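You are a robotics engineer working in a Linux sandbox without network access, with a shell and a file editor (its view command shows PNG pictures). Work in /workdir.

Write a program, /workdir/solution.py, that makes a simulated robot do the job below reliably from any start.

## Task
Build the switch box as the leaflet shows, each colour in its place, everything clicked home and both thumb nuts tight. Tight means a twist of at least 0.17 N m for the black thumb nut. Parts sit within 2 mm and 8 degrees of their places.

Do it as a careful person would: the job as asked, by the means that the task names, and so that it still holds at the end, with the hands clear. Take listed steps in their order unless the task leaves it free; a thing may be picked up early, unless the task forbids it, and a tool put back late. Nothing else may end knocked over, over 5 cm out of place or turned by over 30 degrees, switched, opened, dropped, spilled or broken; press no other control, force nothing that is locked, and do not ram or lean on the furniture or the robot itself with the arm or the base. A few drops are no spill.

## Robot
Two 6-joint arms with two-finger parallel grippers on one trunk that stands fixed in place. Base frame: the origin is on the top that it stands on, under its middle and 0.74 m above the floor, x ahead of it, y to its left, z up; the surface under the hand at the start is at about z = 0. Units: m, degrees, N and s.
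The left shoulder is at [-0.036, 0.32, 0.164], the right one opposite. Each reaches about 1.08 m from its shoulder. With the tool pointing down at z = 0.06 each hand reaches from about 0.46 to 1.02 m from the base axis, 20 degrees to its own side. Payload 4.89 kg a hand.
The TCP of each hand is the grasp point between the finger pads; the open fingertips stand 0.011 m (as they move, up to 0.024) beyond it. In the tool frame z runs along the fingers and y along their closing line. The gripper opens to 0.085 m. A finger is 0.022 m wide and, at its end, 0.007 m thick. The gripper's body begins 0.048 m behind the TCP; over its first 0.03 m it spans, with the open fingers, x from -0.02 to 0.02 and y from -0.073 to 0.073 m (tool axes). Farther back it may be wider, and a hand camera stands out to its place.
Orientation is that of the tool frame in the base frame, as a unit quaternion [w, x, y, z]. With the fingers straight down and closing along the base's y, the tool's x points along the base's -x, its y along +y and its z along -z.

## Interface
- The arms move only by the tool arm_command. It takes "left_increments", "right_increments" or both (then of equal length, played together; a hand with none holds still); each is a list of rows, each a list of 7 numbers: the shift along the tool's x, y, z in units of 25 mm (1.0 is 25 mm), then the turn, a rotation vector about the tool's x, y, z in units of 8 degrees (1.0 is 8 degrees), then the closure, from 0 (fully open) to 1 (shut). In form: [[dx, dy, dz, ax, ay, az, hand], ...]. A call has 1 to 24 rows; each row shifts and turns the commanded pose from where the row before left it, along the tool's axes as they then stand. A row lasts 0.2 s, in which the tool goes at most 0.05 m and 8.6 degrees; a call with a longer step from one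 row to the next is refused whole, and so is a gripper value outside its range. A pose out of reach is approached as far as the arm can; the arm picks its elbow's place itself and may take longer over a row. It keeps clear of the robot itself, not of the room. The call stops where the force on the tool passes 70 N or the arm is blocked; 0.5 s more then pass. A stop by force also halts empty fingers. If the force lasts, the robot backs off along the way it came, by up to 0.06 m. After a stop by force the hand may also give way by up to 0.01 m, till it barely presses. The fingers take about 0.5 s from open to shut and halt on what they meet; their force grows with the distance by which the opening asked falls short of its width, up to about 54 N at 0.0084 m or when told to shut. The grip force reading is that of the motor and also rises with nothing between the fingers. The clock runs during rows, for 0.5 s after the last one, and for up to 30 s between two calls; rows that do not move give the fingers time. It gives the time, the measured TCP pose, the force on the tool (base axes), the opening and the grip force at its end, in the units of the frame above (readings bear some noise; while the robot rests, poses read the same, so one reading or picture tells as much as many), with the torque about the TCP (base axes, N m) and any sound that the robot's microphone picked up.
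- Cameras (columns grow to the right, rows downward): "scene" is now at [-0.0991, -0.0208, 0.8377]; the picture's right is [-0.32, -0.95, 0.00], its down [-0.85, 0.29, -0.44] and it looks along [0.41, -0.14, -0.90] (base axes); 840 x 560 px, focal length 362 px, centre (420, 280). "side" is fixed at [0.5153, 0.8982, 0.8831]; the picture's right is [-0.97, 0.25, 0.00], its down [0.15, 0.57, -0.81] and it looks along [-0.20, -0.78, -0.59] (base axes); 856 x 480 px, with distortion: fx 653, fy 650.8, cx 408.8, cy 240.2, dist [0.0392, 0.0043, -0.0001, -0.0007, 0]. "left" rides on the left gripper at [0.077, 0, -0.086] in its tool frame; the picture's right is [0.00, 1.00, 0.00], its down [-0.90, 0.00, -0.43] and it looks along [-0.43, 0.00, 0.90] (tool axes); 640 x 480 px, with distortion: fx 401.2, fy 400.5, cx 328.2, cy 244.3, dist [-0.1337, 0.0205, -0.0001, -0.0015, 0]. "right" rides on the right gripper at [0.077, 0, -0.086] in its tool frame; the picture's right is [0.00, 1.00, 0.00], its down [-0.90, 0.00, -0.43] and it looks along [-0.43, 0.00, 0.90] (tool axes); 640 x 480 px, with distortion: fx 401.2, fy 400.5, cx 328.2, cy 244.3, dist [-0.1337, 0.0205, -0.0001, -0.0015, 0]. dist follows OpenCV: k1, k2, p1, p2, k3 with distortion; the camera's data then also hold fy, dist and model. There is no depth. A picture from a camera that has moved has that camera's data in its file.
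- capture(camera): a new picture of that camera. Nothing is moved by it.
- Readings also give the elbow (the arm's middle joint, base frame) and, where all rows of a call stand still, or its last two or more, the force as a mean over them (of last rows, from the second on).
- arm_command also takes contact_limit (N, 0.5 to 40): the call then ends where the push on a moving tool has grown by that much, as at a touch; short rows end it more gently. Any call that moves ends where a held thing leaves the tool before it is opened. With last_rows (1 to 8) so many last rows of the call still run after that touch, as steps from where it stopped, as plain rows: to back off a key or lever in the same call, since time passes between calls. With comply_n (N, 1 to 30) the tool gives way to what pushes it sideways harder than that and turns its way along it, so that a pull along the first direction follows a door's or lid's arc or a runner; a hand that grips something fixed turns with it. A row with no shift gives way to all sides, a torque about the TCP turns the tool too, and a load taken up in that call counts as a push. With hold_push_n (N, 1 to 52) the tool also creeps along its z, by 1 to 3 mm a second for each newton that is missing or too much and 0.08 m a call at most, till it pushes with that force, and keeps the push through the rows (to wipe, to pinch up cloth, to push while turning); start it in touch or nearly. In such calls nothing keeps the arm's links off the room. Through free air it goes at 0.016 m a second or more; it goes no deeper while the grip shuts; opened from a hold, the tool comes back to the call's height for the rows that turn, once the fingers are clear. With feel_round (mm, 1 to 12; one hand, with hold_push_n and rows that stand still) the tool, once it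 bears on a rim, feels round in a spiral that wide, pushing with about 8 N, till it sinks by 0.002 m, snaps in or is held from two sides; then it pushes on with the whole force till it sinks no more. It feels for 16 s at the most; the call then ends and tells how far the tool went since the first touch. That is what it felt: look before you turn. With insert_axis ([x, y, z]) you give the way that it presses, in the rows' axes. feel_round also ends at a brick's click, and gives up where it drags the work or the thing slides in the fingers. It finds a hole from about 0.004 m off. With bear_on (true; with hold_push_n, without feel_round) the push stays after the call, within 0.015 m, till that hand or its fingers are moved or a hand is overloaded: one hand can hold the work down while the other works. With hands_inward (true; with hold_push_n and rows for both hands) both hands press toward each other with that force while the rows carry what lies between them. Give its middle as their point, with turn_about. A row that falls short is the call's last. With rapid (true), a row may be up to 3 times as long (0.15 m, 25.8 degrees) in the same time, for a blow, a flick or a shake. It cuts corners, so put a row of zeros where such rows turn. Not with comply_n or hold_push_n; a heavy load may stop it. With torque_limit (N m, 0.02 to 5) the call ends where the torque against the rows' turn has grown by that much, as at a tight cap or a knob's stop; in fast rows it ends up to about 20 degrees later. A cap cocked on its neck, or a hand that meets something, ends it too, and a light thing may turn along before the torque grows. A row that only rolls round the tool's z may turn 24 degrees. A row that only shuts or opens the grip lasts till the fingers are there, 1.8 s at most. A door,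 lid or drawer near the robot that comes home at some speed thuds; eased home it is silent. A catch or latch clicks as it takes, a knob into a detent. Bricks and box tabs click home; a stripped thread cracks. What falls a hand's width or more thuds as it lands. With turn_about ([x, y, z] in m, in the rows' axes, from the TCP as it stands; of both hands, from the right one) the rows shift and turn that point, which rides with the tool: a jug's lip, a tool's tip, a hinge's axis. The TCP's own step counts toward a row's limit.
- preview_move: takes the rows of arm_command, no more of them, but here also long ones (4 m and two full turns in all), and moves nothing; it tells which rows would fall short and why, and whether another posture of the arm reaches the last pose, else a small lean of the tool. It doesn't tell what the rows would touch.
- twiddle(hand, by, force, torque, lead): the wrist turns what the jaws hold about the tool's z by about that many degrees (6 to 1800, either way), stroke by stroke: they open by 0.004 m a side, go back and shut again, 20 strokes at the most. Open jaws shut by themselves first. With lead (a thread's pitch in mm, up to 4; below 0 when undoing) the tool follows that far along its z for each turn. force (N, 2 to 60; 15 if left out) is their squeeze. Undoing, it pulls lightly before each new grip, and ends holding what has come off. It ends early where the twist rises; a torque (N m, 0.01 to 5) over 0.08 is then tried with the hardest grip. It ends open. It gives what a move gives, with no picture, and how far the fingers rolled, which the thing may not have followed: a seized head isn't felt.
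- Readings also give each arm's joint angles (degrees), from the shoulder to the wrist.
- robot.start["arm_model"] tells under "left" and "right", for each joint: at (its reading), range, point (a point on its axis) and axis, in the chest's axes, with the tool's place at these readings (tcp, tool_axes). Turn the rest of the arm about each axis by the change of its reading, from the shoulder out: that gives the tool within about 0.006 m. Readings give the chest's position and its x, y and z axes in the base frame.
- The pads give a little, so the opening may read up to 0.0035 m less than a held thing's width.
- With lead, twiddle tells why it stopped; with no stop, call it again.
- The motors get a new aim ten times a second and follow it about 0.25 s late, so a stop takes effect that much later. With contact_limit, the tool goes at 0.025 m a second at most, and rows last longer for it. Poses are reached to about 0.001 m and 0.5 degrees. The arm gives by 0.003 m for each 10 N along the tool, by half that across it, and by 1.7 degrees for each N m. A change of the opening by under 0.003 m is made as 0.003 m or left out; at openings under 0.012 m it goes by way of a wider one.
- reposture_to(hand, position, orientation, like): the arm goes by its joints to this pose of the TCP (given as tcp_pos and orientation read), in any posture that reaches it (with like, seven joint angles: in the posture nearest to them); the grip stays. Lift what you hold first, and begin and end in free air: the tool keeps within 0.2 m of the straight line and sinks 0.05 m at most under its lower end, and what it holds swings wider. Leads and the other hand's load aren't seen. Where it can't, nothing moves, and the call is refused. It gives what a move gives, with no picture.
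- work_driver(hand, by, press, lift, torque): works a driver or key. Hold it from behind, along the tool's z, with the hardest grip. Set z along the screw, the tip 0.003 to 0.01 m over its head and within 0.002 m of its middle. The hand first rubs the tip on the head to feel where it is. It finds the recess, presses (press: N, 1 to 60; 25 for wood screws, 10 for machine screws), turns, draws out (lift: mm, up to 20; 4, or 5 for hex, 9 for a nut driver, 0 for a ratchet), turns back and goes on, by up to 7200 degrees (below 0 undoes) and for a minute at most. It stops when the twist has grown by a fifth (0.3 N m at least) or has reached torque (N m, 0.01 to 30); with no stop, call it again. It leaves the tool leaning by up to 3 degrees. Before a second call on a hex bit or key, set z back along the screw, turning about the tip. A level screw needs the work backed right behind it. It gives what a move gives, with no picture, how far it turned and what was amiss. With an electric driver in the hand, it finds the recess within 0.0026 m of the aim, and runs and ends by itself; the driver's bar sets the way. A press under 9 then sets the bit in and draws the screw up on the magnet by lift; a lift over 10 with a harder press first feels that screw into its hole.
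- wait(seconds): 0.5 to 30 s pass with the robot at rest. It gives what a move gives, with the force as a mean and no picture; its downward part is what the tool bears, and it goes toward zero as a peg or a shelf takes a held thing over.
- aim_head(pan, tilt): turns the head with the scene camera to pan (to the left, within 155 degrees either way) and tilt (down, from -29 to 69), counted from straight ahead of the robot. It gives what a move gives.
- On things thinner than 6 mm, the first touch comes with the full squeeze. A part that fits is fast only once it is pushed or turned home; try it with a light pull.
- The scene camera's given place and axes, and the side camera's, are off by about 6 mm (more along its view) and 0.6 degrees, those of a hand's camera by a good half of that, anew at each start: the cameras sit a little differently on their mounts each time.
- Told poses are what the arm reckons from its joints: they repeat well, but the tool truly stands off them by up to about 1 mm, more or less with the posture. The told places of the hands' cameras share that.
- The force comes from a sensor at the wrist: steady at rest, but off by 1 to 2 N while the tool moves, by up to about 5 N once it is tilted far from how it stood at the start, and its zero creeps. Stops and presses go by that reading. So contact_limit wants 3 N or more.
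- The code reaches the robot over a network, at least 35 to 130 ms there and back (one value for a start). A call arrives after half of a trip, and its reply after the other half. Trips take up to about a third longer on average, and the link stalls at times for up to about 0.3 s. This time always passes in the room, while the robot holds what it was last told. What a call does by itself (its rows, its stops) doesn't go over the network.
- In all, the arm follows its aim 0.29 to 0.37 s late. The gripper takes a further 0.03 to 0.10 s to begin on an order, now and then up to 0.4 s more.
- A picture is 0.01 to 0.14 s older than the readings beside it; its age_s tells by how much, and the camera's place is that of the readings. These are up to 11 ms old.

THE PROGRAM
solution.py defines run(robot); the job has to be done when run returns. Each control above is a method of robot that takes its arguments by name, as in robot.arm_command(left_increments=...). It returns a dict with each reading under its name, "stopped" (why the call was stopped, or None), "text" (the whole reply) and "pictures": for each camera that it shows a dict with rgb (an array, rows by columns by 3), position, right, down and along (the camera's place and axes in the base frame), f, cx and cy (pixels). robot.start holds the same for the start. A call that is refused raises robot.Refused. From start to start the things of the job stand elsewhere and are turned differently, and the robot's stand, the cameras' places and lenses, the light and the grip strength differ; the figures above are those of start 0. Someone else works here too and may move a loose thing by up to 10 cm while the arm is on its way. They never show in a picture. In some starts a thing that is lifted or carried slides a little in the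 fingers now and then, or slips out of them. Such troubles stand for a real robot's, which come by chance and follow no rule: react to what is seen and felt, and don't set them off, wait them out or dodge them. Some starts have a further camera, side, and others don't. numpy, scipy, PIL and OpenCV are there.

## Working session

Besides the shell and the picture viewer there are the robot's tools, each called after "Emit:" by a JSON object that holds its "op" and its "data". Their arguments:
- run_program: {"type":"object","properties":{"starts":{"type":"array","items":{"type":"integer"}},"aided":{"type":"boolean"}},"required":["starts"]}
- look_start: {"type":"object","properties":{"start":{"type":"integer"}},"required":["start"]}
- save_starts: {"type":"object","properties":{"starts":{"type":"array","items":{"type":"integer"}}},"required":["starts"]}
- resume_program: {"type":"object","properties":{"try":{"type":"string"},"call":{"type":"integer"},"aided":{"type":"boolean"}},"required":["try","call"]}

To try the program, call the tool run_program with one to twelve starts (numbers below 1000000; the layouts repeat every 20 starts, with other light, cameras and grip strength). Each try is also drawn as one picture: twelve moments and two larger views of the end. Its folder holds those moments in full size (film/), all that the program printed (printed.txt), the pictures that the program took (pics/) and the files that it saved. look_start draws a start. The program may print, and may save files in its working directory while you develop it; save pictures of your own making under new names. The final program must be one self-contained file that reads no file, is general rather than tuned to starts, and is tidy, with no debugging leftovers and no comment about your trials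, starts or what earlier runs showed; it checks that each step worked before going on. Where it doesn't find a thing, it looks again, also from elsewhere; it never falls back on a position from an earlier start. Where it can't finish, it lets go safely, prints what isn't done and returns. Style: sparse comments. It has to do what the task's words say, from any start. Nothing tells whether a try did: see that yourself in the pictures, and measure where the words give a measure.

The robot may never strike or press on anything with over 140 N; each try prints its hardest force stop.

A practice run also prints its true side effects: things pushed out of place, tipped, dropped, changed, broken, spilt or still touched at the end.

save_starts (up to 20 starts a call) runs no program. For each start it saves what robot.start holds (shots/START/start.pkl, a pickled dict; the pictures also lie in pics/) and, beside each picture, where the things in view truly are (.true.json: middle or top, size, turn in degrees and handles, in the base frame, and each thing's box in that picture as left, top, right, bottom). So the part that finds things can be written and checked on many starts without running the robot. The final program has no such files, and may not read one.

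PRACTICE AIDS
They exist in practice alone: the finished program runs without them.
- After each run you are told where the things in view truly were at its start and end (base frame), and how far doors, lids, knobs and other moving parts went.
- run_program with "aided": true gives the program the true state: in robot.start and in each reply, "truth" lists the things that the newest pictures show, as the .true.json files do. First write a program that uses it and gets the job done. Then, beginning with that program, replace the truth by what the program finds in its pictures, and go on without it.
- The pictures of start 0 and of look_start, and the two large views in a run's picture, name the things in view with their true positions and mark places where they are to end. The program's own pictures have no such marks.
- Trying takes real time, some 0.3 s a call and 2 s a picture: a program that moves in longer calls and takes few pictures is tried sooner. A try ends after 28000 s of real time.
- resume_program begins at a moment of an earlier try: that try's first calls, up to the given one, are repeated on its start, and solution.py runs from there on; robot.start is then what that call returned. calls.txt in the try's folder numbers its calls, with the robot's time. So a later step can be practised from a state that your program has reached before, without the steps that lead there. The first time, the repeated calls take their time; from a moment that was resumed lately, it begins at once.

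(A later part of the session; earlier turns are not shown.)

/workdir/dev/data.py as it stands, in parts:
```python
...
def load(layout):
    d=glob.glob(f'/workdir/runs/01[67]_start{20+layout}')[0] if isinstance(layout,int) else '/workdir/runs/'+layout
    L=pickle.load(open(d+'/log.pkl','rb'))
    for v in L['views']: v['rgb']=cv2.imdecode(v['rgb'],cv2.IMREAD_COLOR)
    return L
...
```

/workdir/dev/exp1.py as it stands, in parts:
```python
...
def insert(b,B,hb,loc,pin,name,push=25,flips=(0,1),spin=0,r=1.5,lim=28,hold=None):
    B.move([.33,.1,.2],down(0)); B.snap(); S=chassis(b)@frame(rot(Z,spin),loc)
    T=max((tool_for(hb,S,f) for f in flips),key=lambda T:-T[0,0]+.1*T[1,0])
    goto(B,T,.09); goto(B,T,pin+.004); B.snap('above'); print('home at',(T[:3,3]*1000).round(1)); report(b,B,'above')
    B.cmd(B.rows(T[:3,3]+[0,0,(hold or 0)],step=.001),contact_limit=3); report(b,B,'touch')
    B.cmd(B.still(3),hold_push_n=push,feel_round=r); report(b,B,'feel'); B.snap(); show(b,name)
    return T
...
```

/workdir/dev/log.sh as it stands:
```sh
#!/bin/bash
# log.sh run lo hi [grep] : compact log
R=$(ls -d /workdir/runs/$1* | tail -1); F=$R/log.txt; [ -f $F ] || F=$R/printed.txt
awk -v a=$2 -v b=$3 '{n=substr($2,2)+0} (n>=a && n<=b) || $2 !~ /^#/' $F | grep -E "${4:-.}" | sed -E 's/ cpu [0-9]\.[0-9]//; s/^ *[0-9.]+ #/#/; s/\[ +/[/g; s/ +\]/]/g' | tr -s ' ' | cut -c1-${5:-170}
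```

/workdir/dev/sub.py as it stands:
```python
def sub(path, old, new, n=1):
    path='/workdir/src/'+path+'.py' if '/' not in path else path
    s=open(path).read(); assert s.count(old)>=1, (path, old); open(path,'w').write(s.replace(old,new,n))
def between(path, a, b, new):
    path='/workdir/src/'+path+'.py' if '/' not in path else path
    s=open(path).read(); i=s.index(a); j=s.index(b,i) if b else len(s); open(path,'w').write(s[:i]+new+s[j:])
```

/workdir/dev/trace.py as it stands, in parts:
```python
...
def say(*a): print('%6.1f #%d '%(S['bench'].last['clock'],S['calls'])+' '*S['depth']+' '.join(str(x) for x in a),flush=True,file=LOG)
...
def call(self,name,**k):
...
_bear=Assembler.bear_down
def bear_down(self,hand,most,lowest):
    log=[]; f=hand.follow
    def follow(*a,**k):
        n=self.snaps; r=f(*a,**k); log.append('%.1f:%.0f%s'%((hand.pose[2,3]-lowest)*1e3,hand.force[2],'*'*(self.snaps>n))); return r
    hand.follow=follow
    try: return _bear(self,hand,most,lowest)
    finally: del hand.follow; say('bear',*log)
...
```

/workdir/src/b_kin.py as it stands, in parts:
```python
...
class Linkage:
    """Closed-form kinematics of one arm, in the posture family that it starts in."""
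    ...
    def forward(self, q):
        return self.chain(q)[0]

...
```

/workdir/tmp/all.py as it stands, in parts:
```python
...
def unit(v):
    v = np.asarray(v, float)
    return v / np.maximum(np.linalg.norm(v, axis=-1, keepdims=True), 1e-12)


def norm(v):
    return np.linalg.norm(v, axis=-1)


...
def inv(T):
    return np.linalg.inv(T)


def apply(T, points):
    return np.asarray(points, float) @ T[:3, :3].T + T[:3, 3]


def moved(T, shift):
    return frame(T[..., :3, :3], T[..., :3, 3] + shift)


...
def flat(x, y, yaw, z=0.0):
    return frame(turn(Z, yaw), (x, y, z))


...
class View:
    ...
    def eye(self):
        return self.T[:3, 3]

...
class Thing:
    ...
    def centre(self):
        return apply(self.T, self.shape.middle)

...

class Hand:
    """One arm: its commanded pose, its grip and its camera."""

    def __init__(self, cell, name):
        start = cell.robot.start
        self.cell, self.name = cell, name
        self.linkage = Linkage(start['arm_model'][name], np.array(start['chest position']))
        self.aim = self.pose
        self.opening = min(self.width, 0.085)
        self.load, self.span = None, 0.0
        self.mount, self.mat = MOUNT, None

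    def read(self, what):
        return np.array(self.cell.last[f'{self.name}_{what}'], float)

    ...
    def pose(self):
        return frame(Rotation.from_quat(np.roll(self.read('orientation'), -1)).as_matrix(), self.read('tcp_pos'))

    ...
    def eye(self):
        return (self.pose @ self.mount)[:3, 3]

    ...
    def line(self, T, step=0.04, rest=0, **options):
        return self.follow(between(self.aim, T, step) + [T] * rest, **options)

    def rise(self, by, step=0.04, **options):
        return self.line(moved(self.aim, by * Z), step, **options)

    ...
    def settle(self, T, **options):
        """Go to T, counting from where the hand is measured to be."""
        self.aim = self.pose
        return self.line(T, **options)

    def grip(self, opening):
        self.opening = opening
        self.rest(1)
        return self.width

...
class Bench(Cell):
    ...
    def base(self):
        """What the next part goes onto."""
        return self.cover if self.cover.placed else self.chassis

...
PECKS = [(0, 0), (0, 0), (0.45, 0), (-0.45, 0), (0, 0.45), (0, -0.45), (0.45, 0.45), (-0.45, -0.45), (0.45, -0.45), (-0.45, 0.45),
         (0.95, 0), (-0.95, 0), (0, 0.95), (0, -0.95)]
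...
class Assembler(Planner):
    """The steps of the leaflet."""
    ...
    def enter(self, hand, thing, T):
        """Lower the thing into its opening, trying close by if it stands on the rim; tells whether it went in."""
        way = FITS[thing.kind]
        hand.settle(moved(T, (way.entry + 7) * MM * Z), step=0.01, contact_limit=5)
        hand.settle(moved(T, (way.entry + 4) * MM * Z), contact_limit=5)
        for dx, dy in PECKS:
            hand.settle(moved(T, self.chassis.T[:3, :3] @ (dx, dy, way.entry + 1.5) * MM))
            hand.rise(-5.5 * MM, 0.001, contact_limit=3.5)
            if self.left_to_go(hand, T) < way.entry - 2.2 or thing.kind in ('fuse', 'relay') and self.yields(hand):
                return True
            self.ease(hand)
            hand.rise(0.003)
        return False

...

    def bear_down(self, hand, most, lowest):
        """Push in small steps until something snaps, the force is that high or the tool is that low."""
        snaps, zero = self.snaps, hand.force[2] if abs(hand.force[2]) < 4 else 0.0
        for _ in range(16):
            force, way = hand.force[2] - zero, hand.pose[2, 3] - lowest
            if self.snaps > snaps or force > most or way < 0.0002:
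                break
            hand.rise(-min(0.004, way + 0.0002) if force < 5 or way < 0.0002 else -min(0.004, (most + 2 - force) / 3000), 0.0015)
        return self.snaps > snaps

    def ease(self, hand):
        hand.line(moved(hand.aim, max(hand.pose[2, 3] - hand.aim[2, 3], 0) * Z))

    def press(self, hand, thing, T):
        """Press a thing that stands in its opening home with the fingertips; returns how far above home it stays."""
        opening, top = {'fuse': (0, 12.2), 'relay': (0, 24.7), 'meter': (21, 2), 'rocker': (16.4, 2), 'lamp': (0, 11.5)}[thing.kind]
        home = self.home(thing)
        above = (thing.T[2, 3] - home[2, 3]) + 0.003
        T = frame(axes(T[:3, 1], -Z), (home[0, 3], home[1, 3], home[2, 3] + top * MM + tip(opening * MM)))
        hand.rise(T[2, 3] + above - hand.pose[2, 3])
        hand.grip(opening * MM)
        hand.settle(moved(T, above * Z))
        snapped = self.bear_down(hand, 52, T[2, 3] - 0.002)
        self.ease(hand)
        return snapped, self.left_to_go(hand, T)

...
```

```bash
cd /workdir && cat src/a_core.py | sed -n 1,60p; cat src/b_kin.py | sed -n 60,109p; cat src/e_find.py | sed -n 95,242p
```

```text
import collections
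import functools
import itertools

import cv2
import numpy as np
from scipy import fft, ndimage
from scipy.spatial import ConvexHull
from scipy.spatial.transform import Rotation

X, Y, Z = np.eye(3)
MM = 0.001
DOWN = np.diag([-1.0, 1.0, -1.0])


class Trouble(Exception):
    """A step did not work; it may be tried again."""


# ---------------------------------------------------------------- geometry

def unit(v):
    v = np.asarray(v, float)
    return v / np.maximum(np.linalg.norm(v, axis=-1, keepdims=True), 1e-12)


def norm(v):
    return np.linalg.norm(v, axis=-1)


def cross(a, b):
    a, b = np.asarray(a, float), np.asarray(b, float)
    return a[..., [1, 2, 0]] * b[..., [2, 0, 1]] - a[..., [2, 0, 1]] * b[..., [1, 2, 0]]


def dot(a, b):
    return (a * b).sum(-1)


def expm(v):
    return cv2.Rodrigues(np.asarray(v, float))[0]


def logm(R):
    return Rotation.from_matrix(R).as_rotvec()


def turn(axis, deg):
    return expm(unit(axis) * np.radians(deg))


def angle(Ra, Rb):
    return np.degrees(np.arccos(np.clip(((Ra * Rb).sum((-1, -2)) - 1) / 2, -1, 1)))


def frame(R=np.eye(3), p=(0, 0, 0)):
    T = np.zeros((*max(np.shape(R)[:-2], np.shape(p)[:-1]), 4, 4))
    T[..., :3, :3], T[..., :3, 3], T[..., 3, 3] = R, p, 1
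    return T

    def balls(self, q):
        """Spheres that cover the links; also their radii and the link of each."""
        T, elbow, wrist, centre, n = self.chain(q)
        side = n * np.sign(self.offset)
        base = self.base + 0 * n
        corner = wrist + abs(self.offset) * side
        links = [(base * [1, 1, 0] + 0.02 * Z, base * [1, 1, 0] + 0.03 * Z, 0.078, 1),
                 (base * [1, 1, 0] + 0.07 * Z, base + 0.02 * Z, 0.064, 4),
                 (base + 0.04 * side, base + 0.15 * side, 0.068, 4),
                 (base + 0.138 * side, elbow + 0.138 * side, 0.056, 12),
                 (elbow, elbow + 0.15 * side, 0.066, 5),
                 (elbow + 0.007 * side, wrist + 0.007 * side, 0.047, 12),
                 (wrist - 0.01 * side, corner, 0.047, 5),
                 (corner, centre, 0.047, 4),
                 (centre - 0.015 * T[..., :3, 2], centre + 0.1 * T[..., :3, 2], 0.044, 5)]
        places = [a[..., None, :] + np.linspace(0, 1, k)[:, None] * (b - a)[..., None, :] for a, b, _, k in links]
        counts = [link[3] for link in links]
        return np.concatenate(places, -2), np.repeat([link[2] for link in links], counts), np.repeat(range(9), counts)


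def tip(width):
    """How far the fingertips stand beyond the TCP."""
    return np.sqrt(0.05715 ** 2 - (width / 2 - 0.0057) ** 2) - 0.0326


def strut(a, b, wide, thick):
    a, b = np.array([0, *a]) * MM, np.array([0, *b]) * MM
    return Boxes((a + b) / 2, axes(cross(b - a, X), b - a), (wide * MM, thick * MM, norm(b - a) / 2))


@functools.lru_cache(256)
def gripper(width):
    """The hand in the tool frame; the first four boxes are the fingertips."""
    h, t, s = width / 2 / MM, tip(width) / MM, width / 0.085
    out = Boxes.spans([[-11, 11, k * h, k * (h + 7), t - 38, t] for k in (-1, 1)]
                      + [[-8.5, 8.5, k * (h + 7), k * (h + 13.5), t - 44, t - 6] for k in (-1, 1)]
                      + [[-13.5, 13.5, k * (h + 1), k * (h + 26 + 5 * s), t - 60, t - 45] for k in (-1, 1)])
    for k in (-1, 1):
        out += strut((k * (h + 23 + 6 * s), t - 50), (k * (62 + 5 * s), -73 - 25 * s), 14, 7.5)
        out += strut((k * (h + 7), t - 52), (k * 13, -88), 19.5, 6)
    return out + Boxes.spans([[-20, 20, -30, 30, -62, -48], [-30, 30, -44, 44, -105, -62], [-38, 38, -38, 38, -150, -95],
                              [-56, -35, -18, 18, -127, -83], [36, 99, -19, 19, -122, -82]])


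MOUNT = frame(turn(Y, -25.5) @ turn(Z, 90), (0.0769, 0, -0.0858))
TABLE = Boxes.spans([-100, 800, -1500, 1500, -100, 0])
BLANKET = TABLE.grown(0.025)
MAST = (Boxes.spans([[-50, 50, -30, 30, 0, 45], [-30, 30, -50, 50, 0, 45], [-40, 40, -40, 40, 0, 75],
                     [-135, 70, -33, 33, 68, 104], [-200, -50, -70, 70, 760, 900]])
        + Boxes((-0.085, 0, 0.45), turn(Y, -11.5), (0.028, 0.025, 0.37)))
        grid = np.moveaxis(np.mgrid[-3 * n - 1:3 * n + 2, -3 * n - 1:3 * n + 2], 0, -1).reshape(-1, 2) * self.pitch / 3
        faces = shape.cast(shape.middle + np.c_[grid, np.ones(len(grid))] @ stance, np.tile(-stance[2], (len(grid), 1)))
        names = shape.materials[faces].reshape(6 * n + 3, -1)
        materials = [m for m in sorted(set(names.flat)) if m]
        weights = np.array([(names == m).sum() for m in materials]) ** 0.4
        best, turns = np.full(self.size, -99, np.float32), np.zeros(self.size)
        for yaw in yaws:
            spin = cv2.getRotationMatrix2D((3 * n + 1, 3 * n + 1), float(yaw), 1)
            masks = [cv2.resize(cv2.warpAffine(np.float32(names == m), spin, names.shape), (2 * n + 1,) * 2, interpolation=cv2.INTER_AREA)
                     for m in materials]
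            field = edge_field(np.dstack(masks), 0.2)
            score = np.log(np.maximum(self.correlate(self.edges, field) / np.hypot(*field).sum(), 0.02))
            for m, mask, weight in zip(materials, masks, weights / weights.sum()):
                score += 1.5 * weight * np.log(abs(self.correlate([self.spectrum(m)], [mask / mask.sum()])) + 0.05)
            score = np.roll(score, (n, n), (0, 1))
            turns[score > best] = yaw
            best = np.maximum(best, score)
        peaks = np.argwhere((best == ndimage.maximum_filter(best, max(3, n // 2))) & self.seen & where)
        peaks = peaks[np.argsort(-best[tuple(peaks.T)])[:count]]
        return [(np.exp(best[i, j]), *self.points[i, j, :2], turns[i, j]) for i, j in peaks]


class Thing:
    """Something to find: its shape, the ways it may lie, and where it is."""

    def __init__(self, name, shape, stances=(), seat=(0, 0, 0)):
        self.name, self.kind, self.shape, self.stances = name, name.split()[-1], shape, stances
        self.seat = frame(p=np.array(seat) * MM)
        self.round = self.kind in ('nut', 'lamp')
        self.T = self.grip = None
        self.placed = False

    @property
    def centre(self):
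        return apply(self.T, self.shape.middle)

    def resting(self, R, x, y, floor):
        T = frame(R, np.array([x, y, 0]) - R @ self.shape.middle)
        return moved(T, (floor - apply(T, self.shape.points)[:, 2].min()) * Z)


LEVEL, LOOSE, FIXED = (2.5, 2.5, 0.5, 1, 1, 8), (2.5, 2.5, 3, 7, 7, 8), (6, 6, 1, 0.2, 0.2, 3)


def best_views(views, shape, T, count, clutter):
    """The views that show most of a thing, and most steeply."""
    corners = apply(T, shape.boxes.corners().reshape(-1, 3))
    rated = []
    for view in views:
        way = view.eye - corners.mean(0)
        rated.append(view.shows(corners).mean() ** 3 * unit(way)[2] ** 2 / norm(way))
    return [(views[k], shape, np.eye(4), views[k].screens + clutter) for k in np.argsort(rated)[::-1][:count] if rated[k] > 0.15 * max(rated)]


def refine(views, shape, T, spread, clutter=Boxes(), slack=0.8):
    """Fit a rough pose; returns its merit and the pose."""
    sights = best_views(views, shape, T, 3, clutter)
    if not sights:
        return 0.0, T
    wide = int(2 + 0.4 * spread[0] * 2.2 / norm(sights[0][0].eye - T[:3, 3]))
    T, share = fit(sights, T, spread, wide, slack, (2.5, 1.5, 1, 1))
    return share * resemblance(sights, T), T


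def find_large(shape, views, height, yaws, low=(0, -0.7), high=(0.7, 0.7), z=0.0, pattern=None, clutter=Boxes()):
    """Merit and pose of a thing that stands level; its pattern lies at that height."""
    chart, pattern = Chart(views, low, high, 0.004, height + z), pattern or shape
    found = [refine(views, shape, flat(x, y, yaw + half, z) @ frame(p=-pattern.middle * [1, 1, 0]), FIXED, clutter)
             for _, x, y, yaw in chart.match(pattern, np.eye(3), yaws, 3) for half in ((0, 180) if len(yaws) > 30 else (0,))]
    return max(found, key=lambda f: f[0], default=(0.0, None))


def over(stand, points, margin=0.0):
    local = (np.asarray(points)[..., :2] - stand.T[:2, 3]) @ stand.T[:2, :2]
    return (abs(local) < stand.shape.size[:2] / 2 + margin).all(-1)


def top(stand):
    return stand.T[2, 3] + {'tray': FOAM, 'chassis': PLATE, 'cover': DECK}[stand.kind] * MM


def floor(stands, points, margin=0.0):
    return np.max([over(stand, points, margin) * top(stand) for stand in stands] + [np.zeros(np.shape(points)[:-1])], 0)


def guesses(thing, stands, R, x, y):
    """The ways a part may rest at this spot, each with how far it may be off."""
    spot = np.array([x, y, 0])
    low = float(floor(stands, spot, -0.003))
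    for height in {low, float(floor(stands, spot, 0.003))}:
        yield thing.resting(R, x, y, height), LEVEL
    for stand in stands:
        if over(stand, spot, -0.003):
            if stand.kind == 'chassis':
                yield from ((thing.resting(R, x, y, z * MM), LOOSE) for z in (PLATE + 2, SOCKET))
            elif R[2, 2] > 0.9 and thing.kind in ('fuse', 'rocker', 'relay'):
                yield thing.resting(R, x, y, top(stand) - 0.0065), (2.5, 2.5, 2, 3, 3, 8)
        elif over(stand, spot, thing.shape.radius) and top(stand) < low + 0.02:
            local = apply(inv(stand.T), spot) * [1, 1, 0]
            half = stand.shape.size * [0.5, 0.5, 0] - [0.003, 0.003, 0]
            away = stand.T[:3, :3] @ (local - np.clip(local, -half, half))
            yield from ((thing.resting(turn(cross(Z, away), lean) @ R, x, y, low), LOOSE) for lean in (15, 30))


def candidates(thing, views, chart, stands, where, count, least=0.0):
    """Fitted poses of a part with their merits."""
    spots = [(score * weight, weight, turn(Z, yaw) @ stance, x, y) for stance, yaws, weight in thing.stances if weight >= least
             for score, x, y, yaw in chart.match(thing.shape, stance, yaws, count, where)]
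    spots.sort(key=lambda spot: -spot[0])
    found = []
    for score, weight, R, x, y in spots[:count]:
        if score > 0.3 * spots[0][0]:
            for T, spread in guesses(thing, stands, R, x, y):
                merit, T = refine(views, thing.shape, T, spread)
                found.append((merit * weight * (0.93 if spread is LOOSE else 1), T))
    return found


def reads_upright(views, T):
    """Above zero if the meter's face reads 88.8 V from this side, below zero if from the other."""
    text = np.zeros((64, 160), np.float32)
    for x, y in itertools.product((27, 59, 107), (21, 42)):
        cv2.ellipse(text, (x, y), (11, 10), 0, 0, 360, 1.0, 5)
    cv2.polylines(text, [np.array([(135, 39), (144, 59), (153, 39)])], False, 3.0, 4)
    grid = np.dstack([*np.meshgrid(np.linspace(-20, 20, 160), np.linspace(8, -8, 64)), np.full((64, 160), 2)]) * MM

    def detail(image):
        return unit((cv2.GaussianBlur(image, (0, 0), 3) - cv2.GaussianBlur(image, (0, 0), 12)).ravel())

    faces = [view.sample(view.colour, view.project(apply(T, grid))).sum(-1) for view in views if view.shows(apply(T, grid[::9, ::9])).all()]
    return sum(detail(face) @ (detail(text) - detail(text)[::-1]) for face in faces)


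def make_parts():
    """The small parts in the leaflet's order, with the ways they may lie and their seats."""
    full, half = range(0, 360, 15), range(0, 180, 15)
    up, down, deck = np.eye(3), turn(X, 180), PLATE + DECK
    flanks = [(turn(X, 88), full, 0.8), (turn(X, -88), full, 0.8)]
    fuses = [Thing(f'{c} fuse', fuse(c), [(turn(Y, -87), full, 1), (up, half, 0.9), flanks[0]], (x, 0, SOCKET)) for c, x in FUSE_X.items()]
    relay = Thing('relay', RELAY, [(turn(X, 90), full, 1), (turn(X, -90), full, 0.97), (turn(Y, 90), full, 0.8),
                                   (turn(Y, -90), full, 0.8), (down, full, 0.8), (up, half, 0.7)], (-52, 0, SOCKET))
    nuts = [Thing(f'{k} nut', NUT, [(up, [0], 1), (down, [0], 0.97), (turn(X, 90), full, 0.8)], (x, 0, deck))
            for k, x in (('first', -97), ('second', 97))]
    meter = Thing('meter', METER, [(up, range(0, 180, 10), 1), (down, half, 0.7), *flanks], (-52, 0, deck))
    rockers = [Thing(f'{c} rocker', rocker(c), [(turn(Y, -84), full, 1), (turn(Y, 84), full, 0.97), (up, full, 0.9), *flanks], (x, -9, deck))
               for c, x in PANEL_X.items()]
    lamps = [Thing(f'{c} lamp', lamp(c), [(turn(Y, -84), full, 1), (up, [0], 0.8)], (x, 17, deck)) for c, x in PANEL_X.items()]
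    return [*fuses, relay, *nuts, meter, *rockers, *lamps]
```

```bash
cd /workdir && cat dev/shots.py | head -40; cat dev/x_map.py; cat > tmp/f.py <<'E'
import sys,pickle,numpy as np
np.set_printoptions(suppress=True,precision=1,linewidth=200)
def records(p):
    f=open(p,'rb')
    while True:
        try: yield pickle.load(f)
        except EOFError: return
run,lo,hi=sys.argv[1],int(sys.argv[2]),int(sys.argv[3])
for c,h,k,r,T,q,F,w in records(f'runs/{run}/moves.pkl'):
    if lo<=c<=hi: print(c,h,(T[:3,3]*1e3).round(2).tolist(),'Ftool',F@T[:3,:3],'w %.1f'%(w*1e3),'tilt',np.degrees(T[2,:2]).round(2).tolist())
E
python3 tmp/f.py 021_start24 102 123; echo; python3 tmp/f.py 021_start27 220 238; sed -n 120,126p runs/021_start24/calls.txt | cut -c1-200
```

```text
import pickle,glob,cv2,numpy as np,sys
code=''.join(open(f).read() for f in sorted(glob.glob('/workdir/src/[a-z]_*.py'))); open('/workdir/tmp/all.py','w').write(code)
exec(compile(code,'/workdir/tmp/all.py','exec'))
np.set_printoptions(suppress=True,precision=2,linewidth=200)
def records(f):
    with open(f,'rb') as h:
        while True:
            try: yield pickle.load(h)
            except EOFError: return
def rundir(run): return sorted(glob.glob('/workdir/runs/%s*'%run))[-1]
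def shots(run,lo=0,hi=99999):
    out=[]
    for r in records(rundir(run)+'/shots.pkl'):
        if lo<=r['call']<=hi:
            v=View.__new__(View); v.__dict__.update(r['view']); v.screens=Boxes(**r['view']['screens']); v.rgb=cv2.imdecode(r['png'],1); v.call=r['call']; v.hand=r['hand']
            v.things=[Thing('chassis',CHASSIS),Thing('cover',COVER,seat=(0,0,PLATE)),Thing('tray',TRAY)]+make_parts()
            for t,(T,g,p) in zip(v.things,r['things']):
                t.T,t.grip,t.placed=T,g,p
                for h in r['hands']:
                    if h[4]==t.name: t.T=h[0]@g
            v.hands=r['hands']; v.by={t.name:t for t in v.things}; out.append(v)
    return out
def crop(v,p,mm=30,size=330,draw=(),gain=1.0):
    c=v.project(p); r=mm*.401/norm(v.eye-p); sc=size/2/r
    up=v.project(p+.001*Z)-c; a=np.arctan2(up[0],-up[1]) if abs(unit(v.eye-p)[2])<.9 else 0
    R=np.array([[np.cos(a),np.sin(a)],[-np.sin(a),np.cos(a)]])*sc; M=np.c_[R,size/2-R@c]
    im=cv2.warpAffine(v.rgb,M,(size,size),flags=cv2.INTER_CUBIC); im=np.clip(255*(im*(gain*120/v.mat[1])/255)**.8,0,255).astype(np.uint8)
    for shape,T in draw:
        q,_,w=outline(v,shape,T,v.screens)
        for x in (v.project(apply(T,q))@R.T+M[:,2])*16: cv2.circle(im,(int(x[0]),int(x[1])),9,(255,0,255),-1,cv2.LINE_AA,4)
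    cv2.putText(im,'%d %s'%(v.call,v.hand),(2,13),0,.5,(255,255,0),1); return im
def save(ims,cols=4):
    ims=list(ims)
    while len(ims)%cols: ims.append(ims[0]*0)
    cv2.imwrite('/workdir/tmp/m.png',np.vstack([np.hstack(ims[i:i+cols]) for i in range(0,len(ims),cols)])[...,::-1])
def enter(self,hand,thing,T):
    way=FITS[thing.kind]
    hand.settle(moved(T,(way.entry+7)*MM*Z),step=0.01,contact_limit=5)
    hand.settle(moved(T,(way.entry+4)*MM*Z),contact_limit=5)
    def peck(dx,dy):
        hand.settle(moved(T,self.chassis.T[:3,:3]@(dx,dy,way.entry+2)*MM))
        hand.rise(-6*MM,0.0007,contact_limit=3)
        say('peck',dx,dy); self.left_to_go(hand,T)
    for dx,dy in [(2.5,0),(-2.5,0),(1.5,0),(-1.5,0),(0,3),(0,-3),(0,2),(0,-2),(1,0),(-1,0),(0,1.3),(0,-1.3),(.5,0),(-.5,0),(0,0)]:
        peck(dx,dy)
        if (dx,dy) in [(2.5,0),(0,0)]:
            hand.other.picture()
            for k in range(5 if dx else 9): hand.rise(-0.0012); self.left_to_go(hand,T); 
            hand.other.picture(); self.ease(hand)
        if (dx,dy)!=(0,0): hand.settle(moved(hand.pose,3*MM*Z))
    self.call('capture',camera='scene'); say([t['centre'] for t in self.last['truth'] if thing.name.split()[0] in t['name'] and thing.kind in t['name']])
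    raise SystemExit
Assembler.enter=enter
102 right [224.5, 129.4, 53.6] Ftool [ 0.   0.2 -0.9] w 5.2 tilt [-1.17, -0.52]
103 right [224.4, 129.8, 52.5] Ftool [-0.3  0.4 -0.7] w 5.2 tilt [-1.1, -0.43]
104 right [224.4, 129.8, 52.3] Ftool [ 1.   0.9 -5.6] w 5.2 tilt [-1.1, -0.43]
105 right [224.3, 129.7, 51.7] Ftool [  2.9   2.4 -13.3] w 5.2 tilt [-1.1, -0.43]
106 right [224.6, 129.5, 51.1] Ftool [  4.5   3.7 -20.9] w 5.2 tilt [-0.94, -0.41]
107 right [225.5, 129.9, 49.2] Ftool [  6.7   1.8 -26.9] w 5.2 tilt [-1.0, -0.66]
108 right [225.7, 130.2, 48.8] Ftool [  7.3   2.7 -31.9] w 5.2 tilt [-1.08, -0.59]
109 right [225.8, 130.2, 48.8] Ftool [  8.5   3.3 -33.3] w 5.2 tilt [-1.08, -0.59]
110 right [225.2, 130.2, 48.7] Ftool [ 1.  -1.2 -1.8] w 5.2 tilt [-1.17, -0.52]
111 right [224.7, 129.9, 48.8] Ftool [-0.1  0.2 -1.2] w 9.9 tilt [-1.13, -0.1]
112 right [224.5, 129.6, 58.2] Ftool [-0.1 -0.8  0.1] w 9.9 tilt [-1.13, -0.1]
113 right [224.5, 129.6, 58.1] Ftool [-0.1 -0.7  0.2] w 0.0 tilt [-1.13, -0.1]
114 right [224.8, 130.9, 58.1] Ftool [ 0.5  0.3 -0.3] w 0.0 tilt [-0.13, -0.34]
115 right [224.6, 130.8, 54.4] Ftool [ 0.3  0.  -2.2] w 0.0 tilt [-0.13, -0.34]
116 right [225.3, 131.1, 53.9] Ftool [  2.4  -0.  -10.9] w 0.0 tilt [-0.04, -0.41]
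117 right [225.7, 131.2, 53.6] Ftool [  5.   -0.3 -18.4] w 0.0 tilt [0.1, -0.23]
118 right [226.2, 131.2, 53.3] Ftool [  7.    1.  -27.8] w 0.0 tilt [0.1, -0.23]
119 right [226.1, 131.1, 53.2] Ftool [  7.1   0.1 -37. ] w 0.0 tilt [0.05, -0.48]
120 right [226.5, 131.2, 53.1] Ftool [  9.3   1.6 -46.7] w 0.0 tilt [0.05, -0.48]
121 right [226.8, 131.2, 53.1] Ftool [ 10.6   2.2 -51.4] w 0.0 tilt [0.05, -0.48]
122 right [226.9, 131.2, 53.0] Ftool [ 11.2   2.7 -53.8] w 0.0 tilt [0.05, -0.48]
123 right [224.5, 130.5, 53.8] Ftool [-0.7 -0.4 -2. ] w 0.0 tilt [-0.07, -0.09]

220 left [189.0, 172.5, 54.0] Ftool [-0.4  0.2 -0.1] w 5.3 tilt [-1.33, 1.82]
221 left [188.8, 172.3, 52.5] Ftool [-0.2 -0.2 -0.7] w 5.3 tilt [-1.33, 1.82]
222 left [188.9, 172.2, 52.0] Ftool [ 0.1 -0.6 -5.6] w 5.3 tilt [-1.33, 1.82]
223 left [189.1, 172.0, 51.3] Ftool [  1.9  -1.8 -14.4] w 5.3 tilt [-1.33, 1.82]
224 left [189.6, 172.3, 50.2] Ftool [  4.9  -2.3 -24.6] w 5.3 tilt [-1.17, 1.83]
225 left [190.4, 172.1, 49.0] Ftool [  5.6  -0.4 -29.9] w 5.3 tilt [-1.19, 1.99]
226 left [190.6, 171.9, 48.8] Ftool [  5.7  -1.  -33. ] w 5.3 tilt [-1.19, 1.99]
227 left [190.1, 172.0, 48.8] Ftool [-0.5  2.5  1.8] w 5.3 tilt [-1.33, 1.82]
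228 left [190.4, 172.1, 50.4] Ftool [ 0.5  3.5 -2.5] w 9.5 tilt [-1.39, 1.56]
229 left [189.1, 171.9, 55.5] Ftool [-0.1  0.3  0.7] w 10.0 tilt [-1.31, 1.65]
230 left [189.1, 171.9, 55.5] Ftool [0.  0.3 0.5] w 0.0 tilt [-1.31, 1.65]
231 left [190.6, 171.8, 56.3] Ftool [0.1 0.1 0.5] w 0.0 tilt [-0.11, 0.23]
232 left [190.5, 171.8, 53.8] Ftool [ 0.7 -0.4 -4.3] w 0.0 tilt [-0.11, 0.23]
233 left [191.0, 171.8, 53.4] Ftool [  3.2   0.7 -14.9] w 0.0 tilt [-0.02, 0.16]
234 left [191.8, 171.9, 53.1] Ftool [  5.4  -0.4 -23.9] w 0.0 tilt [0.14, 0.18]
235 left [192.2, 171.8, 52.9] Ftool [  7.8  -0.2 -36.1] w 0.0 tilt [0.22, 0.27]
236 left [192.8, 171.7, 52.6] Ftool [ 10.1  -1.5 -48.1] w 0.0 tilt [0.29, 0.36]
237 left [193.2, 171.8, 52.4] Ftool [ 11.3  -2.  -53.8] w 0.0 tilt [0.29, 0.36]
238 left [190.1, 171.3, 53.6] Ftool [ 0.5  0.4 -4.1] w 0.0 tilt [0.0, 0.0]
120 171.4 s arm_command
121 172.5 s arm_command
122 173.4 s arm_command
123 174.3 s arm_command
124 175.6 s arm_command
125 178.5 s arm_command
126 178.6 s capture
```

```bash
cd /workdir && sed -n 1,59p src/b_kin.py; cat > dev/t_give.py <<'E'
import sys; sys.path.insert(0,'/workdir/dev')
from shots import *
st=pickle.load(open(sorted(glob.glob('/workdir/shots/*/start.pkl'))[0],'rb'))
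A=[];B=[];info=[]
for run in sorted(glob.glob('/workdir/runs/02[01]_*')):
    prev={}
    L={n:Linkage(st['arm_model'][n],np.array(st['chest position'])) for n in('left','right')}
    for c,h,k,r,T,q,F,w in records(run+'/moves.pkl'):
        rows=np.array(k[h+'_increments'])
        if h in prev and prev[h][0]==c-1 and not r and not prev[h][4] and abs(rows[:,3:6]).max()<.01 and abs(F-prev[h][3]).max()>5 and 'contact_limit' not in k:
            _,T0,q0,F0,_,w0=prev[h]
            da=T0[:3,:3]@rows[:,:3].sum(0)*.025
            d=T[:3,3]-T0[:3,3]-da
            if abs(w-w0)<.001 and abs(da[2])<.03 and norm(da[:2])<.001:
                Tq=L[h].forward(q+np.r_[np.zeros((1,6)),np.eye(6)*.01])
                J=(Tq[1:,:3,3]-Tq[0,:3,3])/np.radians(.01)
                A.append((J*(J@(F-F0))[:,None]).T); B.append(d); info.append((run[-2:],c,h,F-F0,T[:3,3]))
        prev[h]=(c,T,q,F,r,w)
A=np.array(A);B=np.array(B); print(len(A))
from scipy.optimize import nnls
k,_=nnls(A.reshape(-1,6)*1e3,B.ravel()*1e3); print(k*1e3,1/np.maximum(k,1e-9)); res=(A@k-B)*1e3; print('rms',res.std(0),'raw',(B*1e3).std(0))
for i in range(0,len(A),9): print(info[i][:3],info[i][3],(info[i][4]).round(2),(B[i]*1e3),(A[i]@k*1e3))
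E
export OMP_NUM_THREADS=1; python3 dev/t_give.py
```

```text
# ---------------------------------------------------------------- arm and hand models

class Linkage:
    """Closed-form kinematics of one arm, in the posture family that it starts in."""

    def __init__(self, model, chest):
        joints = [0, 1, 3, 4, 5, 6]
        point = np.array(model['point'])[joints] + chest
        across = np.array(model['axis'])[1]
        self.limits = np.array(model['range'])[joints]
        self.base = point[0]
        self.side = np.sign(self.base[1])
        self.upper, self.fore = norm(cross(point[2:4] - point[1:3], across))
        self.offset = dot(point[4] - point[0], across)
        self.link = abs(dot(point[5] - point[4], np.array(model['axis'])[5]))
        self.tool = norm(np.array(model['tcp']) + chest - point[4] - self.link * self.side * np.array(model['axis'])[5])

    def chain(self, q):
        """Tool pose, the joints' places and the axis across the arm's plane."""
        a = np.radians(q)
        u = np.stack([np.cos(a[..., 0]), -self.side * np.sin(a[..., 0]), 0 * a[..., 0]], -1)
        n = cross(Z, u)

        def way(lean):
            return np.sin(lean)[..., None] * u + np.cos(lean)[..., None] * Z

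        elbow = self.base + self.upper * way(a[..., 1])
        wrist = elbow + self.fore * way(a[..., 1] + a[..., 2])
        e = way(a[..., 1] + a[..., 2] - a[..., 3] + np.pi / 2)
        centre = wrist + self.offset * n + self.link * e
        z = np.sin(a[..., 4:5]) * cross(n, e) - self.side * np.cos(a[..., 4:5]) * n
        x = -np.cos(a[..., 5:]) * e + self.side * np.sin(a[..., 5:]) * cross(z, e)
        return frame(np.stack([x, cross(z, x), z], -1), centre + self.tool * z), elbow, wrist, centre, n

    def forward(self, q):
        return self.chain(q)[0]

    def inverse(self, T, spare=2.0):
        """Joint angles for one or more poses; NaN where out of reach."""
        x, z = T[..., :3, 0], T[..., :3, 2]
        centre = T[..., :3, 3] - self.tool * z - self.base
        with np.errstate(invalid='ignore'):
            yaw = np.arctan2(centre[..., 1], centre[..., 0]) - np.arcsin(self.offset / norm(centre[..., :2]))
            u = np.stack([np.cos(yaw), np.sin(yaw), 0 * yaw], -1)
            n = cross(Z, u)
            e = unit(cross(z, n))
            wrist = centre - self.link * e
            out, up = dot(wrist, u), wrist[..., 2]
            bend = np.arccos((out ** 2 + up ** 2 - self.upper ** 2 - self.fore ** 2) / (2 * self.upper * self.fore))
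            lean = np.arctan2(out, up) - np.arctan2(self.fore * np.sin(bend), self.upper + self.fore * np.cos(bend))
            pitch = (lean + bend + np.pi / 2 - np.arctan2(dot(e, u), e[..., 2]) + 1.3) % (2 * np.pi) - 1.3
            roll = np.arctan2(self.side * dot(x, cross(z, e)), -dot(x, e))
            q = np.degrees(np.stack([-self.side * yaw, lean, bend, pitch, np.arccos(-self.side * dot(z, n)), roll], -1))
            good = ((q > self.limits[:, 0] + spare) & (q < self.limits[:, 1] - spare)).all(-1)
            good &= (q[..., 2] > 12) & (q[..., 2] < 157) & (abs(q[..., 4] - 90) < 72) & (dot(centre, u) > 0.04)
        return np.where(good[..., None], q, np.nan)
Traceback (most recent call last):
  File "/workdir/dev/t_give.py", line 8, in <module>
    for c,h,k,r,T,q,F,w in records(run+'/moves.pkl'):
                           ~~~~~~~^^^^^^^^^^^^^^^^^^
  File "/workdir/dev/shots.py", line 6, in records
    with open(f,'rb') as h:
         ~~~~^^^^^^^^
FileNotFoundError: [Errno 2] No such file or directory: '/workdir/runs/020_start22/moves.pkl'
```

```bash
cd /workdir && sed -i 's/02\[01\]_/021_/' dev/t_give.py; export OMP_NUM_THREADS=1; python3 dev/t_give.py
```

```text
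110
[0.23 1.39 0.13 0.   2.37 0.  ] [4.40e+03 7.17e+02 7.55e+03 1.00e+09 4.21e+02 1.00e+09]
rms [0.65 0.92 2.53] raw [0.52 0.35 6.52]
('22', 68, 'left') [-3.3  1.5 12.1] [0.31 0.15 0.05] [0. 0. 4.] [ 0.63 -0.38  1.85]
('22', 124, 'right') [  3.7   6.1 -24.1] [0.3  0.13 0.04] [ -0.    -0.06 -10.93] [ -1.6   -2.04 -11.07]
('22', 214, 'left') [ 1.  -4.8 -5.2] [0.31 0.08 0.05] [ 0.1  -1.1  -1.74] [-0.55 -0.28 -0.95]
('22', 369, 'left') [-4.1  0.7 11.7] [0.3  0.24 0.09] [ 0.01 -0.01  3.9 ] [ 0.44 -0.13  1.24]
('22', 642, 'right') [-1.4 -2.1  7.9] [0.29 0.14 0.09] [-0.09  0.08  4.  ] [0.32 0.52 3.86]
('22', 763, 'left') [  4.   -2.6 -25.7] [0.29 0.1  0.09] [-0.67 -0.2  -9.34] [-1.18  0.92 -5.27]
('22', 895, 'left') [-1.   0.4  5.4] [0.32 0.12 0.09] [ 0.18 -0.2   2.41] [ 0.24 -0.18  1.08]
('24', 66, 'left') [-2.1 -2.1  7.2] [0.25 0.13 0.05] [0.1 0.  3. ] [ 0.14 -0.66  1.08]
('24', 118, 'right') [-1.  -2.2  9.4] [0.23 0.13 0.05] [0.48 0.   3.7 ] [0.48 0.8  4.03]
('27', 144, 'right') [-1.1 -1.9  8.7] [0.24 0.18 0.05] [-0.   0.1  3.5] [0.41 0.86 4.47]
('27', 225, 'left') [1.4 1.2 5.3] [0.19 0.17 0.05] [ 0.8  -0.21  2.  ] [0.48 0.01 0.59]
('27', 272, 'right') [-0.8 -2.3  7.1] [0.19 0.17 0.05] [-0.1  0.1  3.5] [0.33 0.64 3.37]
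('27', 288, 'right') [-0.4 -2.5  9.6] [0.2  0.18 0.05] [0.36 0.38 3.8 ] [0.55 0.88 4.67]
```

```bash
cd /workdir && cat > dev/t_give.py <<'E'
import sys; sys.path.insert(0,'/workdir/dev')
from shots import *
st=pickle.load(open(sorted(glob.glob('/workdir/shots/*/start.pkl'))[0],'rb'))
A=[];B=[];info=[]
for run in sorted(glob.glob('/workdir/runs/021_*')):
    prev={}
    L={n:Linkage(st['arm_model'][n],np.array(st['chest position'])) for n in('left','right')}
    for c,h,k,r,T,q,F,w in records(run+'/moves.pkl'):
        rows=np.array(k[h+'_increments'])
        if h in prev and prev[h][0]==c-1 and not r and not prev[h][4] and abs(rows[:,3:6]).max()<.01 and abs(F-prev[h][3]).max()>5 and 'contact_limit' not in k:
            _,T0,q0,F0,_,w0=prev[h]
            da=T0[:3,:3]@rows[:,:3].sum(0)*.025
            d=T[:3,3]-T0[:3,3]-da
            if abs(w-w0)<.001 and abs(da[2])<.03 and norm(da[:2])<.001:
                Tq=L[h].forward(q+np.r_[np.zeros((1,6)),np.eye(6)*.01])
                J=(Tq[1:,:3,3]-Tq[0,:3,3])/np.radians(.01); dF=F-F0; z=T[:3,2]
                A.append(np.c_[(J*(J@dF)[:,None]).T[:,:5],z*(z@dF),dF-z*(z@dF),X*dF[2]]); B.append(d); info.append((run[-2:],c,h,dF,T[:3,3],q))
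        prev[h]=(c,T,q,F,r,w)
A=np.array(A);B=np.array(B); print(len(A))
from scipy.optimize import nnls
for cols in ([0,1,2,3,4,5,6],[0,1,2,3,4,5,6,7]):
    k,_=nnls(A[...,cols].reshape(-1,len(cols))*1e3,B.ravel()*1e3); print(k*1e3); res=(A[...,cols]@k-B)*1e3; print('rms',res.std(0),'raw',(B*1e3).std(0))
for i in np.argsort([-abs(x[3][2]) for x in info])[:24]:
    u=unit(info[i][4][:2]-L[info[i][2]].base[:2]); R=np.array([[u[0],u[1],0],[-u[1],u[0],0],[0,0,1]])
    print(info[i][:3],'reach %.2f'%norm(info[i][4][:2]-L[info[i][2]].base[:2]),R@info[i][3],R@B[i]*1e3,R@(A[i]@k*1e3))
E
export OMP_NUM_THREADS=1; python3 dev/t_give.py
```

```text
110
[0.   0.38 0.   1.87 1.97 0.3  0.06]
rms [0.31 0.28 0.65] raw [0.52 0.35 6.52]
[0.14 0.38 0.   1.57 0.68 0.3  0.07 0.01]
rms [0.31 0.27 0.65] raw [0.52 0.35 6.52]
('27', 290, 'right') reach 0.61 [  9.07   0.71 -52.7 ] [ -2.01   1.53 -23.63] [ -1.82   1.27 -23.39]
('24', 123, 'right') reach 0.57 [ 12.1    2.47 -51.8 ] [ -1.29   1.92 -21.83] [ -1.25   1.5  -22.04]
('27', 238, 'left') reach 0.28 [ 10.87  -0.16 -49.7 ] [ -1.05  -2.85 -16.44] [ -0.66  -1.38 -16.6 ]
('27', 227, 'left') reach 0.28 [  7.92   2.62 -34.5 ] [ -0.34  -0.36 -10.93] [ -0.2   -0.44 -11.58]
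('22', 212, 'left') reach 0.42 [  8.13   1.55 -32.3 ] [ -0.01   0.16 -13.46] [ -0.5   -0.27 -11.92]
('27', 277, 'right') reach 0.61 [  9.14  -0.07 -31.8 ] [ -0.45   0.35 -14.7 ] [ -0.52   0.52 -13.9 ]
('24', 110, 'right') reach 0.57 [  9.38  -0.63 -31.3 ] [ -0.16   0.54 -13.57] [ -0.32   0.57 -13.22]
('27', 89, 'left') reach 0.31 [  7.53   1.71 -30.5 ] [-0.83 -0.04 -9.  ] [ -0.31  -0.32 -10.38]
('22', 171, 'right') reach 0.58 [  8.24  -1.33 -28.4 ] [ -0.05  -0.02 -12.03] [ -0.28   0.4  -12.1 ]
('22', 898, 'left') reach 0.39 [  7.56   2.33 -28.1 ] [ 0.03  0.05 -9.73] [ -0.15  -0.21 -10.14]
('22', 263, 'right') reach 0.66 [  8.82  -1.32 -27.  ] [ -0.13   0.06 -11.7 ] [ -0.36   0.3  -12.31]
('27', 148, 'right') reach 0.63 [  8.51  -0.93 -26.8 ] [ -0.12   0.12 -11.67] [ -0.38   0.37 -11.82]
('22', 694, 'left') reach 0.38 [  7.7    1.63 -26.6 ] [-0.5   0.15 -9.7 ] [-0.1  -0.32 -9.42]
('22', 644, 'right') reach 0.61 [  8.55  -0.8  -26.4 ] [ -0.03   0.37 -12.01] [ -0.12   0.37 -11.51]
('22', 585, 'right') reach 0.66 [  7.1    1.61 -25.8 ] [ -0.31   0.65 -12.31] [ -0.36   0.76 -11.95]
('27', 187, 'left') reach 0.29 [  5.92   1.7  -25.8 ] [-0.59 -0.3  -9.1 ] [-0.3  -0.39 -8.62]
('22', 763, 'left') reach 0.40 [  4.44   1.75 -25.7 ] [-0.23 -0.66 -9.34] [-0.61 -0.31 -9.37]
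('22', 856, 'left') reach 0.38 [  4.83   3.56 -25.6 ] [ -0.01  -0.29 -10.13] [-0.5  -0.11 -9.1 ]
('22', 221, 'left') reach 0.42 [  3.01   3.87 -25.4 ] [-1.72  0.54 -9.85] [-0.92 -0.11 -9.41]
('24', 69, 'left') reach 0.34 [  3.84   2.74 -24.3 ] [-1.31  0.15 -8.3 ] [-0.68 -0.21 -8.44]
('22', 124, 'right') reach 0.60 [  7.08  -0.89 -24.1 ] [ -0.05  -0.02 -10.93] [ -0.38   0.27 -10.42]
('22', 83, 'left') reach 0.37 [  5.54  -0.32 -22.6 ] [-0.84 -0.16 -8.1 ] [-0.43 -0.62 -7.9 ]
('22', 813, 'right') reach 0.54 [  5.71  -0.85 -20.7 ] [-0.18  0.14 -9.08] [-0.22  0.26 -8.51]
('22', 989, 'left') reach 0.43 [  6.69   1.65 -20.1 ] [-0.    0.02 -6.94] [ 0.06 -0.13 -7.43]
```

```bash
cd /workdir && cat dev/sub.py dev/build.sh; ls runs/021_start24/*.pkl runs/021_start27/*.pkl; cat > tmp/e.py <<'E'
import sys; sys.path.insert(0,'dev')
from sub import *
sub('f_hand','''    def grip(self, opening):''','''    def push(self, change):
        """Shift the aim so that the force on the tool changes by so much while it is held in place."""
        q, z = self.joints, self.pose[:3, 2]
        T = self.linkage.forward(q)
        levers = (self.linkage.forward(q + 0.01 * np.eye(6)) - T)[:, :3, 3] / np.radians(0.01)
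        bent = self.linkage.forward(q - np.degrees(JOINT_GIVE * (levers @ change))) @ inv(T)
        return self.line(moved(bent @ self.aim, -ACROSS_GIVE * change - (ALONG_GIVE - ACROSS_GIVE) * (change @ z) * z), 0.002)

    def grip(self, opening):''')
sub('f_hand','''class Hand:''','''# How the arm gives under load: each joint in rad per N m, the tool in m per N.
JOINT_GIVE, ALONG_GIVE, ACROSS_GIVE = np.array([0.1, 0.38, 0, 1.8, 1.5, 0]) / 1000, 0.0003, 0.00006


class Hand:''')
between('i_job','    def bear_down(','    def press(','''    def bear_down(self, hand, most, lowest):
        """Push straight down in small steps until something snaps, the force is that high or the tool is that low."""
        snaps = self.snaps
        for _ in range(16):
            force, way = hand.force - hand.zero, hand.pose[2, 3] - lowest
            if self.snaps > snaps or force[2] > most or way < 0.0002:
                break
            if force[2] < 4:
                hand.rise(-min(0.004, way + 0.0002), 0.002)
            else:
                hand.push(np.r_[-0.7 * force[:2], min(11, most + 2 - force[2])])
        return self.snaps > snaps

    def ease(self, hand):
        hand.line(hand.pose)

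''')
sub('f_hand','''        self.load, self.span = None, 0.0''','''        self.load, self.span, self.zero = None, 0.0, np.zeros(3)''')
sub('i_job','''        hand.settle(moved(T, above * Z))
''','''        hand.settle(moved(T, above * Z))
        hand.zero = hand.force
''')
sub('i_job','''        for dx, dy in PECKS:
''','''        hand.zero = hand.force
        for dx, dy in PECKS:
''')
E
python3 tmp/e.py; python3 - <<'E'
import re
s=open('/workdir/dev/trace.py').read()
s=s.replace("log.append('%.1f:%.0f%s'%((hand.pose[2,3]-lowest)*1e3,hand.force[2],'*'*(self.snaps>n)))","log.append('%.1f:%.0f(%.0f,%.0f)%s'%((hand.pose[2,3]-lowest)*1e3,*(hand.force-hand.zero)[[2,0,1]],'*'*(self.snaps>n)))")
open('/workdir/dev/trace.py','w').write(s)
E
cat > dev/x_fuse.py <<'E'
def assemble(self):
    thing=next(t for t in self.parts if not t.placed)
    hand=min(self.hands,key=lambda h:norm(h.pose[:2,3]-thing.centre[:2]))
    def truth():
        self.call('capture',camera='scene'); ch=[t for t in self.last['truth'] if 'chassis' in t['name']][0]; C=flat(*ch['centre'][:2],ch['yaw'])
        for t in self.last['truth']:
            if all(w in t['name'] for w in thing.name.split()): say('TRUE',(apply(inv(C),t['centre'])-apply(thing.seat,thing.shape.middle)).round(4)*1e3,t['yaw']-ch['yaw'],t['tilt'],ch['centre'])
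    truth()
    hand.rise(-0.04)
    say(self.press(hand,thing,hand.pose)); hand.rise(0.05); truth()
Assembler.assemble=assemble
E
echo "RESUME=('021_start24',124)" > tmp/r.py; dev/build.sh dev/trace.py dev/x_fuse.py tmp/r.py
```

```text
def sub(path, old, new, n=1):
    path='/workdir/src/'+path+'.py' if '/' not in path else path
    s=open(path).read(); assert s.count(old)>=1, (path, old); open(path,'w').write(s.replace(old,new,n))
def between(path, a, b, new):
    path='/workdir/src/'+path+'.py' if '/' not in path else path
    s=open(path).read(); i=s.index(a); j=s.index(b,i) if b else len(s); open(path,'w').write(s[:i]+new+s[j:])
#!/bin/bash
cd /workdir; cat src/[a-z]_*.py "$@" > solution.py; python3 -m py_compile solution.py && wc -l solution.py
runs/021_start24/moves.pkl
runs/021_start24/shots.pkl
runs/021_start24/state124.pkl
runs/021_start24/state141.pkl
runs/021_start24/state34.pkl
runs/021_start24/state72.pkl
runs/021_start27/moves.pkl
runs/021_start27/shots.pkl
runs/021_start27/state151.pkl
runs/021_start27/state190.pkl
runs/021_start27/state239.pkl
runs/021_start27/state258.pkl
runs/021_start27/state34.pkl
runs/021_start27/state92.pkl
2014 solution.py
```

Emit:
{"op": "resume_program", "data": {"try": "021_start24", "call": 124, "aided": true}}

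```text
start 24: the program ran to its end; ended at 188 s after 13 calls; force stops 0; side effects: none; picture: runs/022_start24/film.png
truly, at the start (base frame, m): steel chassis middle [0.238, 0.132, 0.036], turned -170.0 degrees; grey cover middle [0.27, 0.323, 0.028], turned 177.0 degrees; brown blade fuse middle [0.391, -0.036, 0.002], turned -33.0 degrees; red blade fuse middle [0.471, -0.043, 0.002], turned 40.0 degrees; blue blade fuse middle [0.258, 0.024, 0.002], turned 57.0 degrees; yellow blade fuse middle [0.335, -0.022, 0.002], turned -123.0 degrees; plug-in relay middle [0.465, -0.116, 0.008], turned -33.0 degrees; black thumb nut middle [0.433, -0.295, 0.008], turned 9.0 degrees; black thumb nut middle [0.425, -0.353, 0.008], turned 83.0 degrees; panel voltmeter middle [0.203, -0.226, 0.011], turned 113.0 degrees; red rocker switch middle [0.418, 0.146, 0.007], turned -10.0 degrees; green rocker switch middle [0.273, -0.079, 0.007], turned -141.0 degrees; yellow rocker switch middle [0.373, -0.421, 0.007], turned 70.0 degrees; blue rocker switch middle [0.155, -0.051, 0.007], turned 103.0 degrees; red pilot lamp middle [0.463, 0.016, 0.006], turned 37.0 degrees; green pilot lamp middle [0.288, -0.036, 0.006], turned -171.0 degrees
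truly, at the end (base frame, m): steel chassis middle [0.237, 0.133, 0.036], turned -169.0 degrees; grey cover middle [0.27, 0.323, 0.028], turned 177.0 degrees; brown blade fuse middle [0.391, -0.036, 0.002], turned -33.0 degrees; red blade fuse middle [0.224, 0.131, 0.017], turned -169.0 degrees; blue blade fuse middle [0.247, 0.135, 0.017], turned -169.0 degrees; yellow blade fuse middle [0.335, -0.022, 0.002], turned -123.0 degrees; plug-in relay middle [0.465, -0.116, 0.008], turned -33.0 degrees; black thumb nut middle [0.433, -0.295, 0.008], turned 9.0 degrees; black thumb nut middle [0.425, -0.353, 0.008], turned 83.0 degrees; panel voltmeter middle [0.203, -0.226, 0.011], turned 113.0 degrees; red rocker switch middle [0.418, 0.146, 0.007], turned -10.0 degrees; green rocker switch middle [0.273, -0.079, 0.007], turned -141.0 degrees; yellow rocker switch middle [0.373, -0.421, 0.007], turned 70.0 degrees; blue rocker switch middle [0.155, -0.051, 0.007], turned 103.0 degrees; red pilot lamp middle [0.463, 0.016, 0.006], turned 37.0 degrees; green pilot lamp middle [0.288, -0.036, 0.006], turned -171.0 degrees
```

```bash
cd /workdir && dev/log.sh 022_start24 0 999 "" 250; echo "RESUME=('021_start27',239)" > tmp/r.py; dev/build.sh dev/trace.py dev/x_fuse.py tmp/r.py
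```

```text
#125 TRUE [-0.9 -0.5 4.1] 0.0 2 [0.237, 0.133, 0.036]
#134 ! heard: snap
#134 bear 4.6:0(-0,-0) 4.4:9(-0,-2) 4.1:20(0,-3) 4.0:29(1,0) 0.1:32(-1,-1)*
#135 left -1.45 side [-0.37 -0.24] F [-0.8 -0.7 4.7]
#135 press right red fuse -> (True,-1.452)
#135 (True, np.float64(-1.4524808945368741))
#137 TRUE [-0.9 -0.5 0.1] 0.0 1 [0.237, 0.133, 0.036]
#137 END cpu 0
2014 solution.py
```

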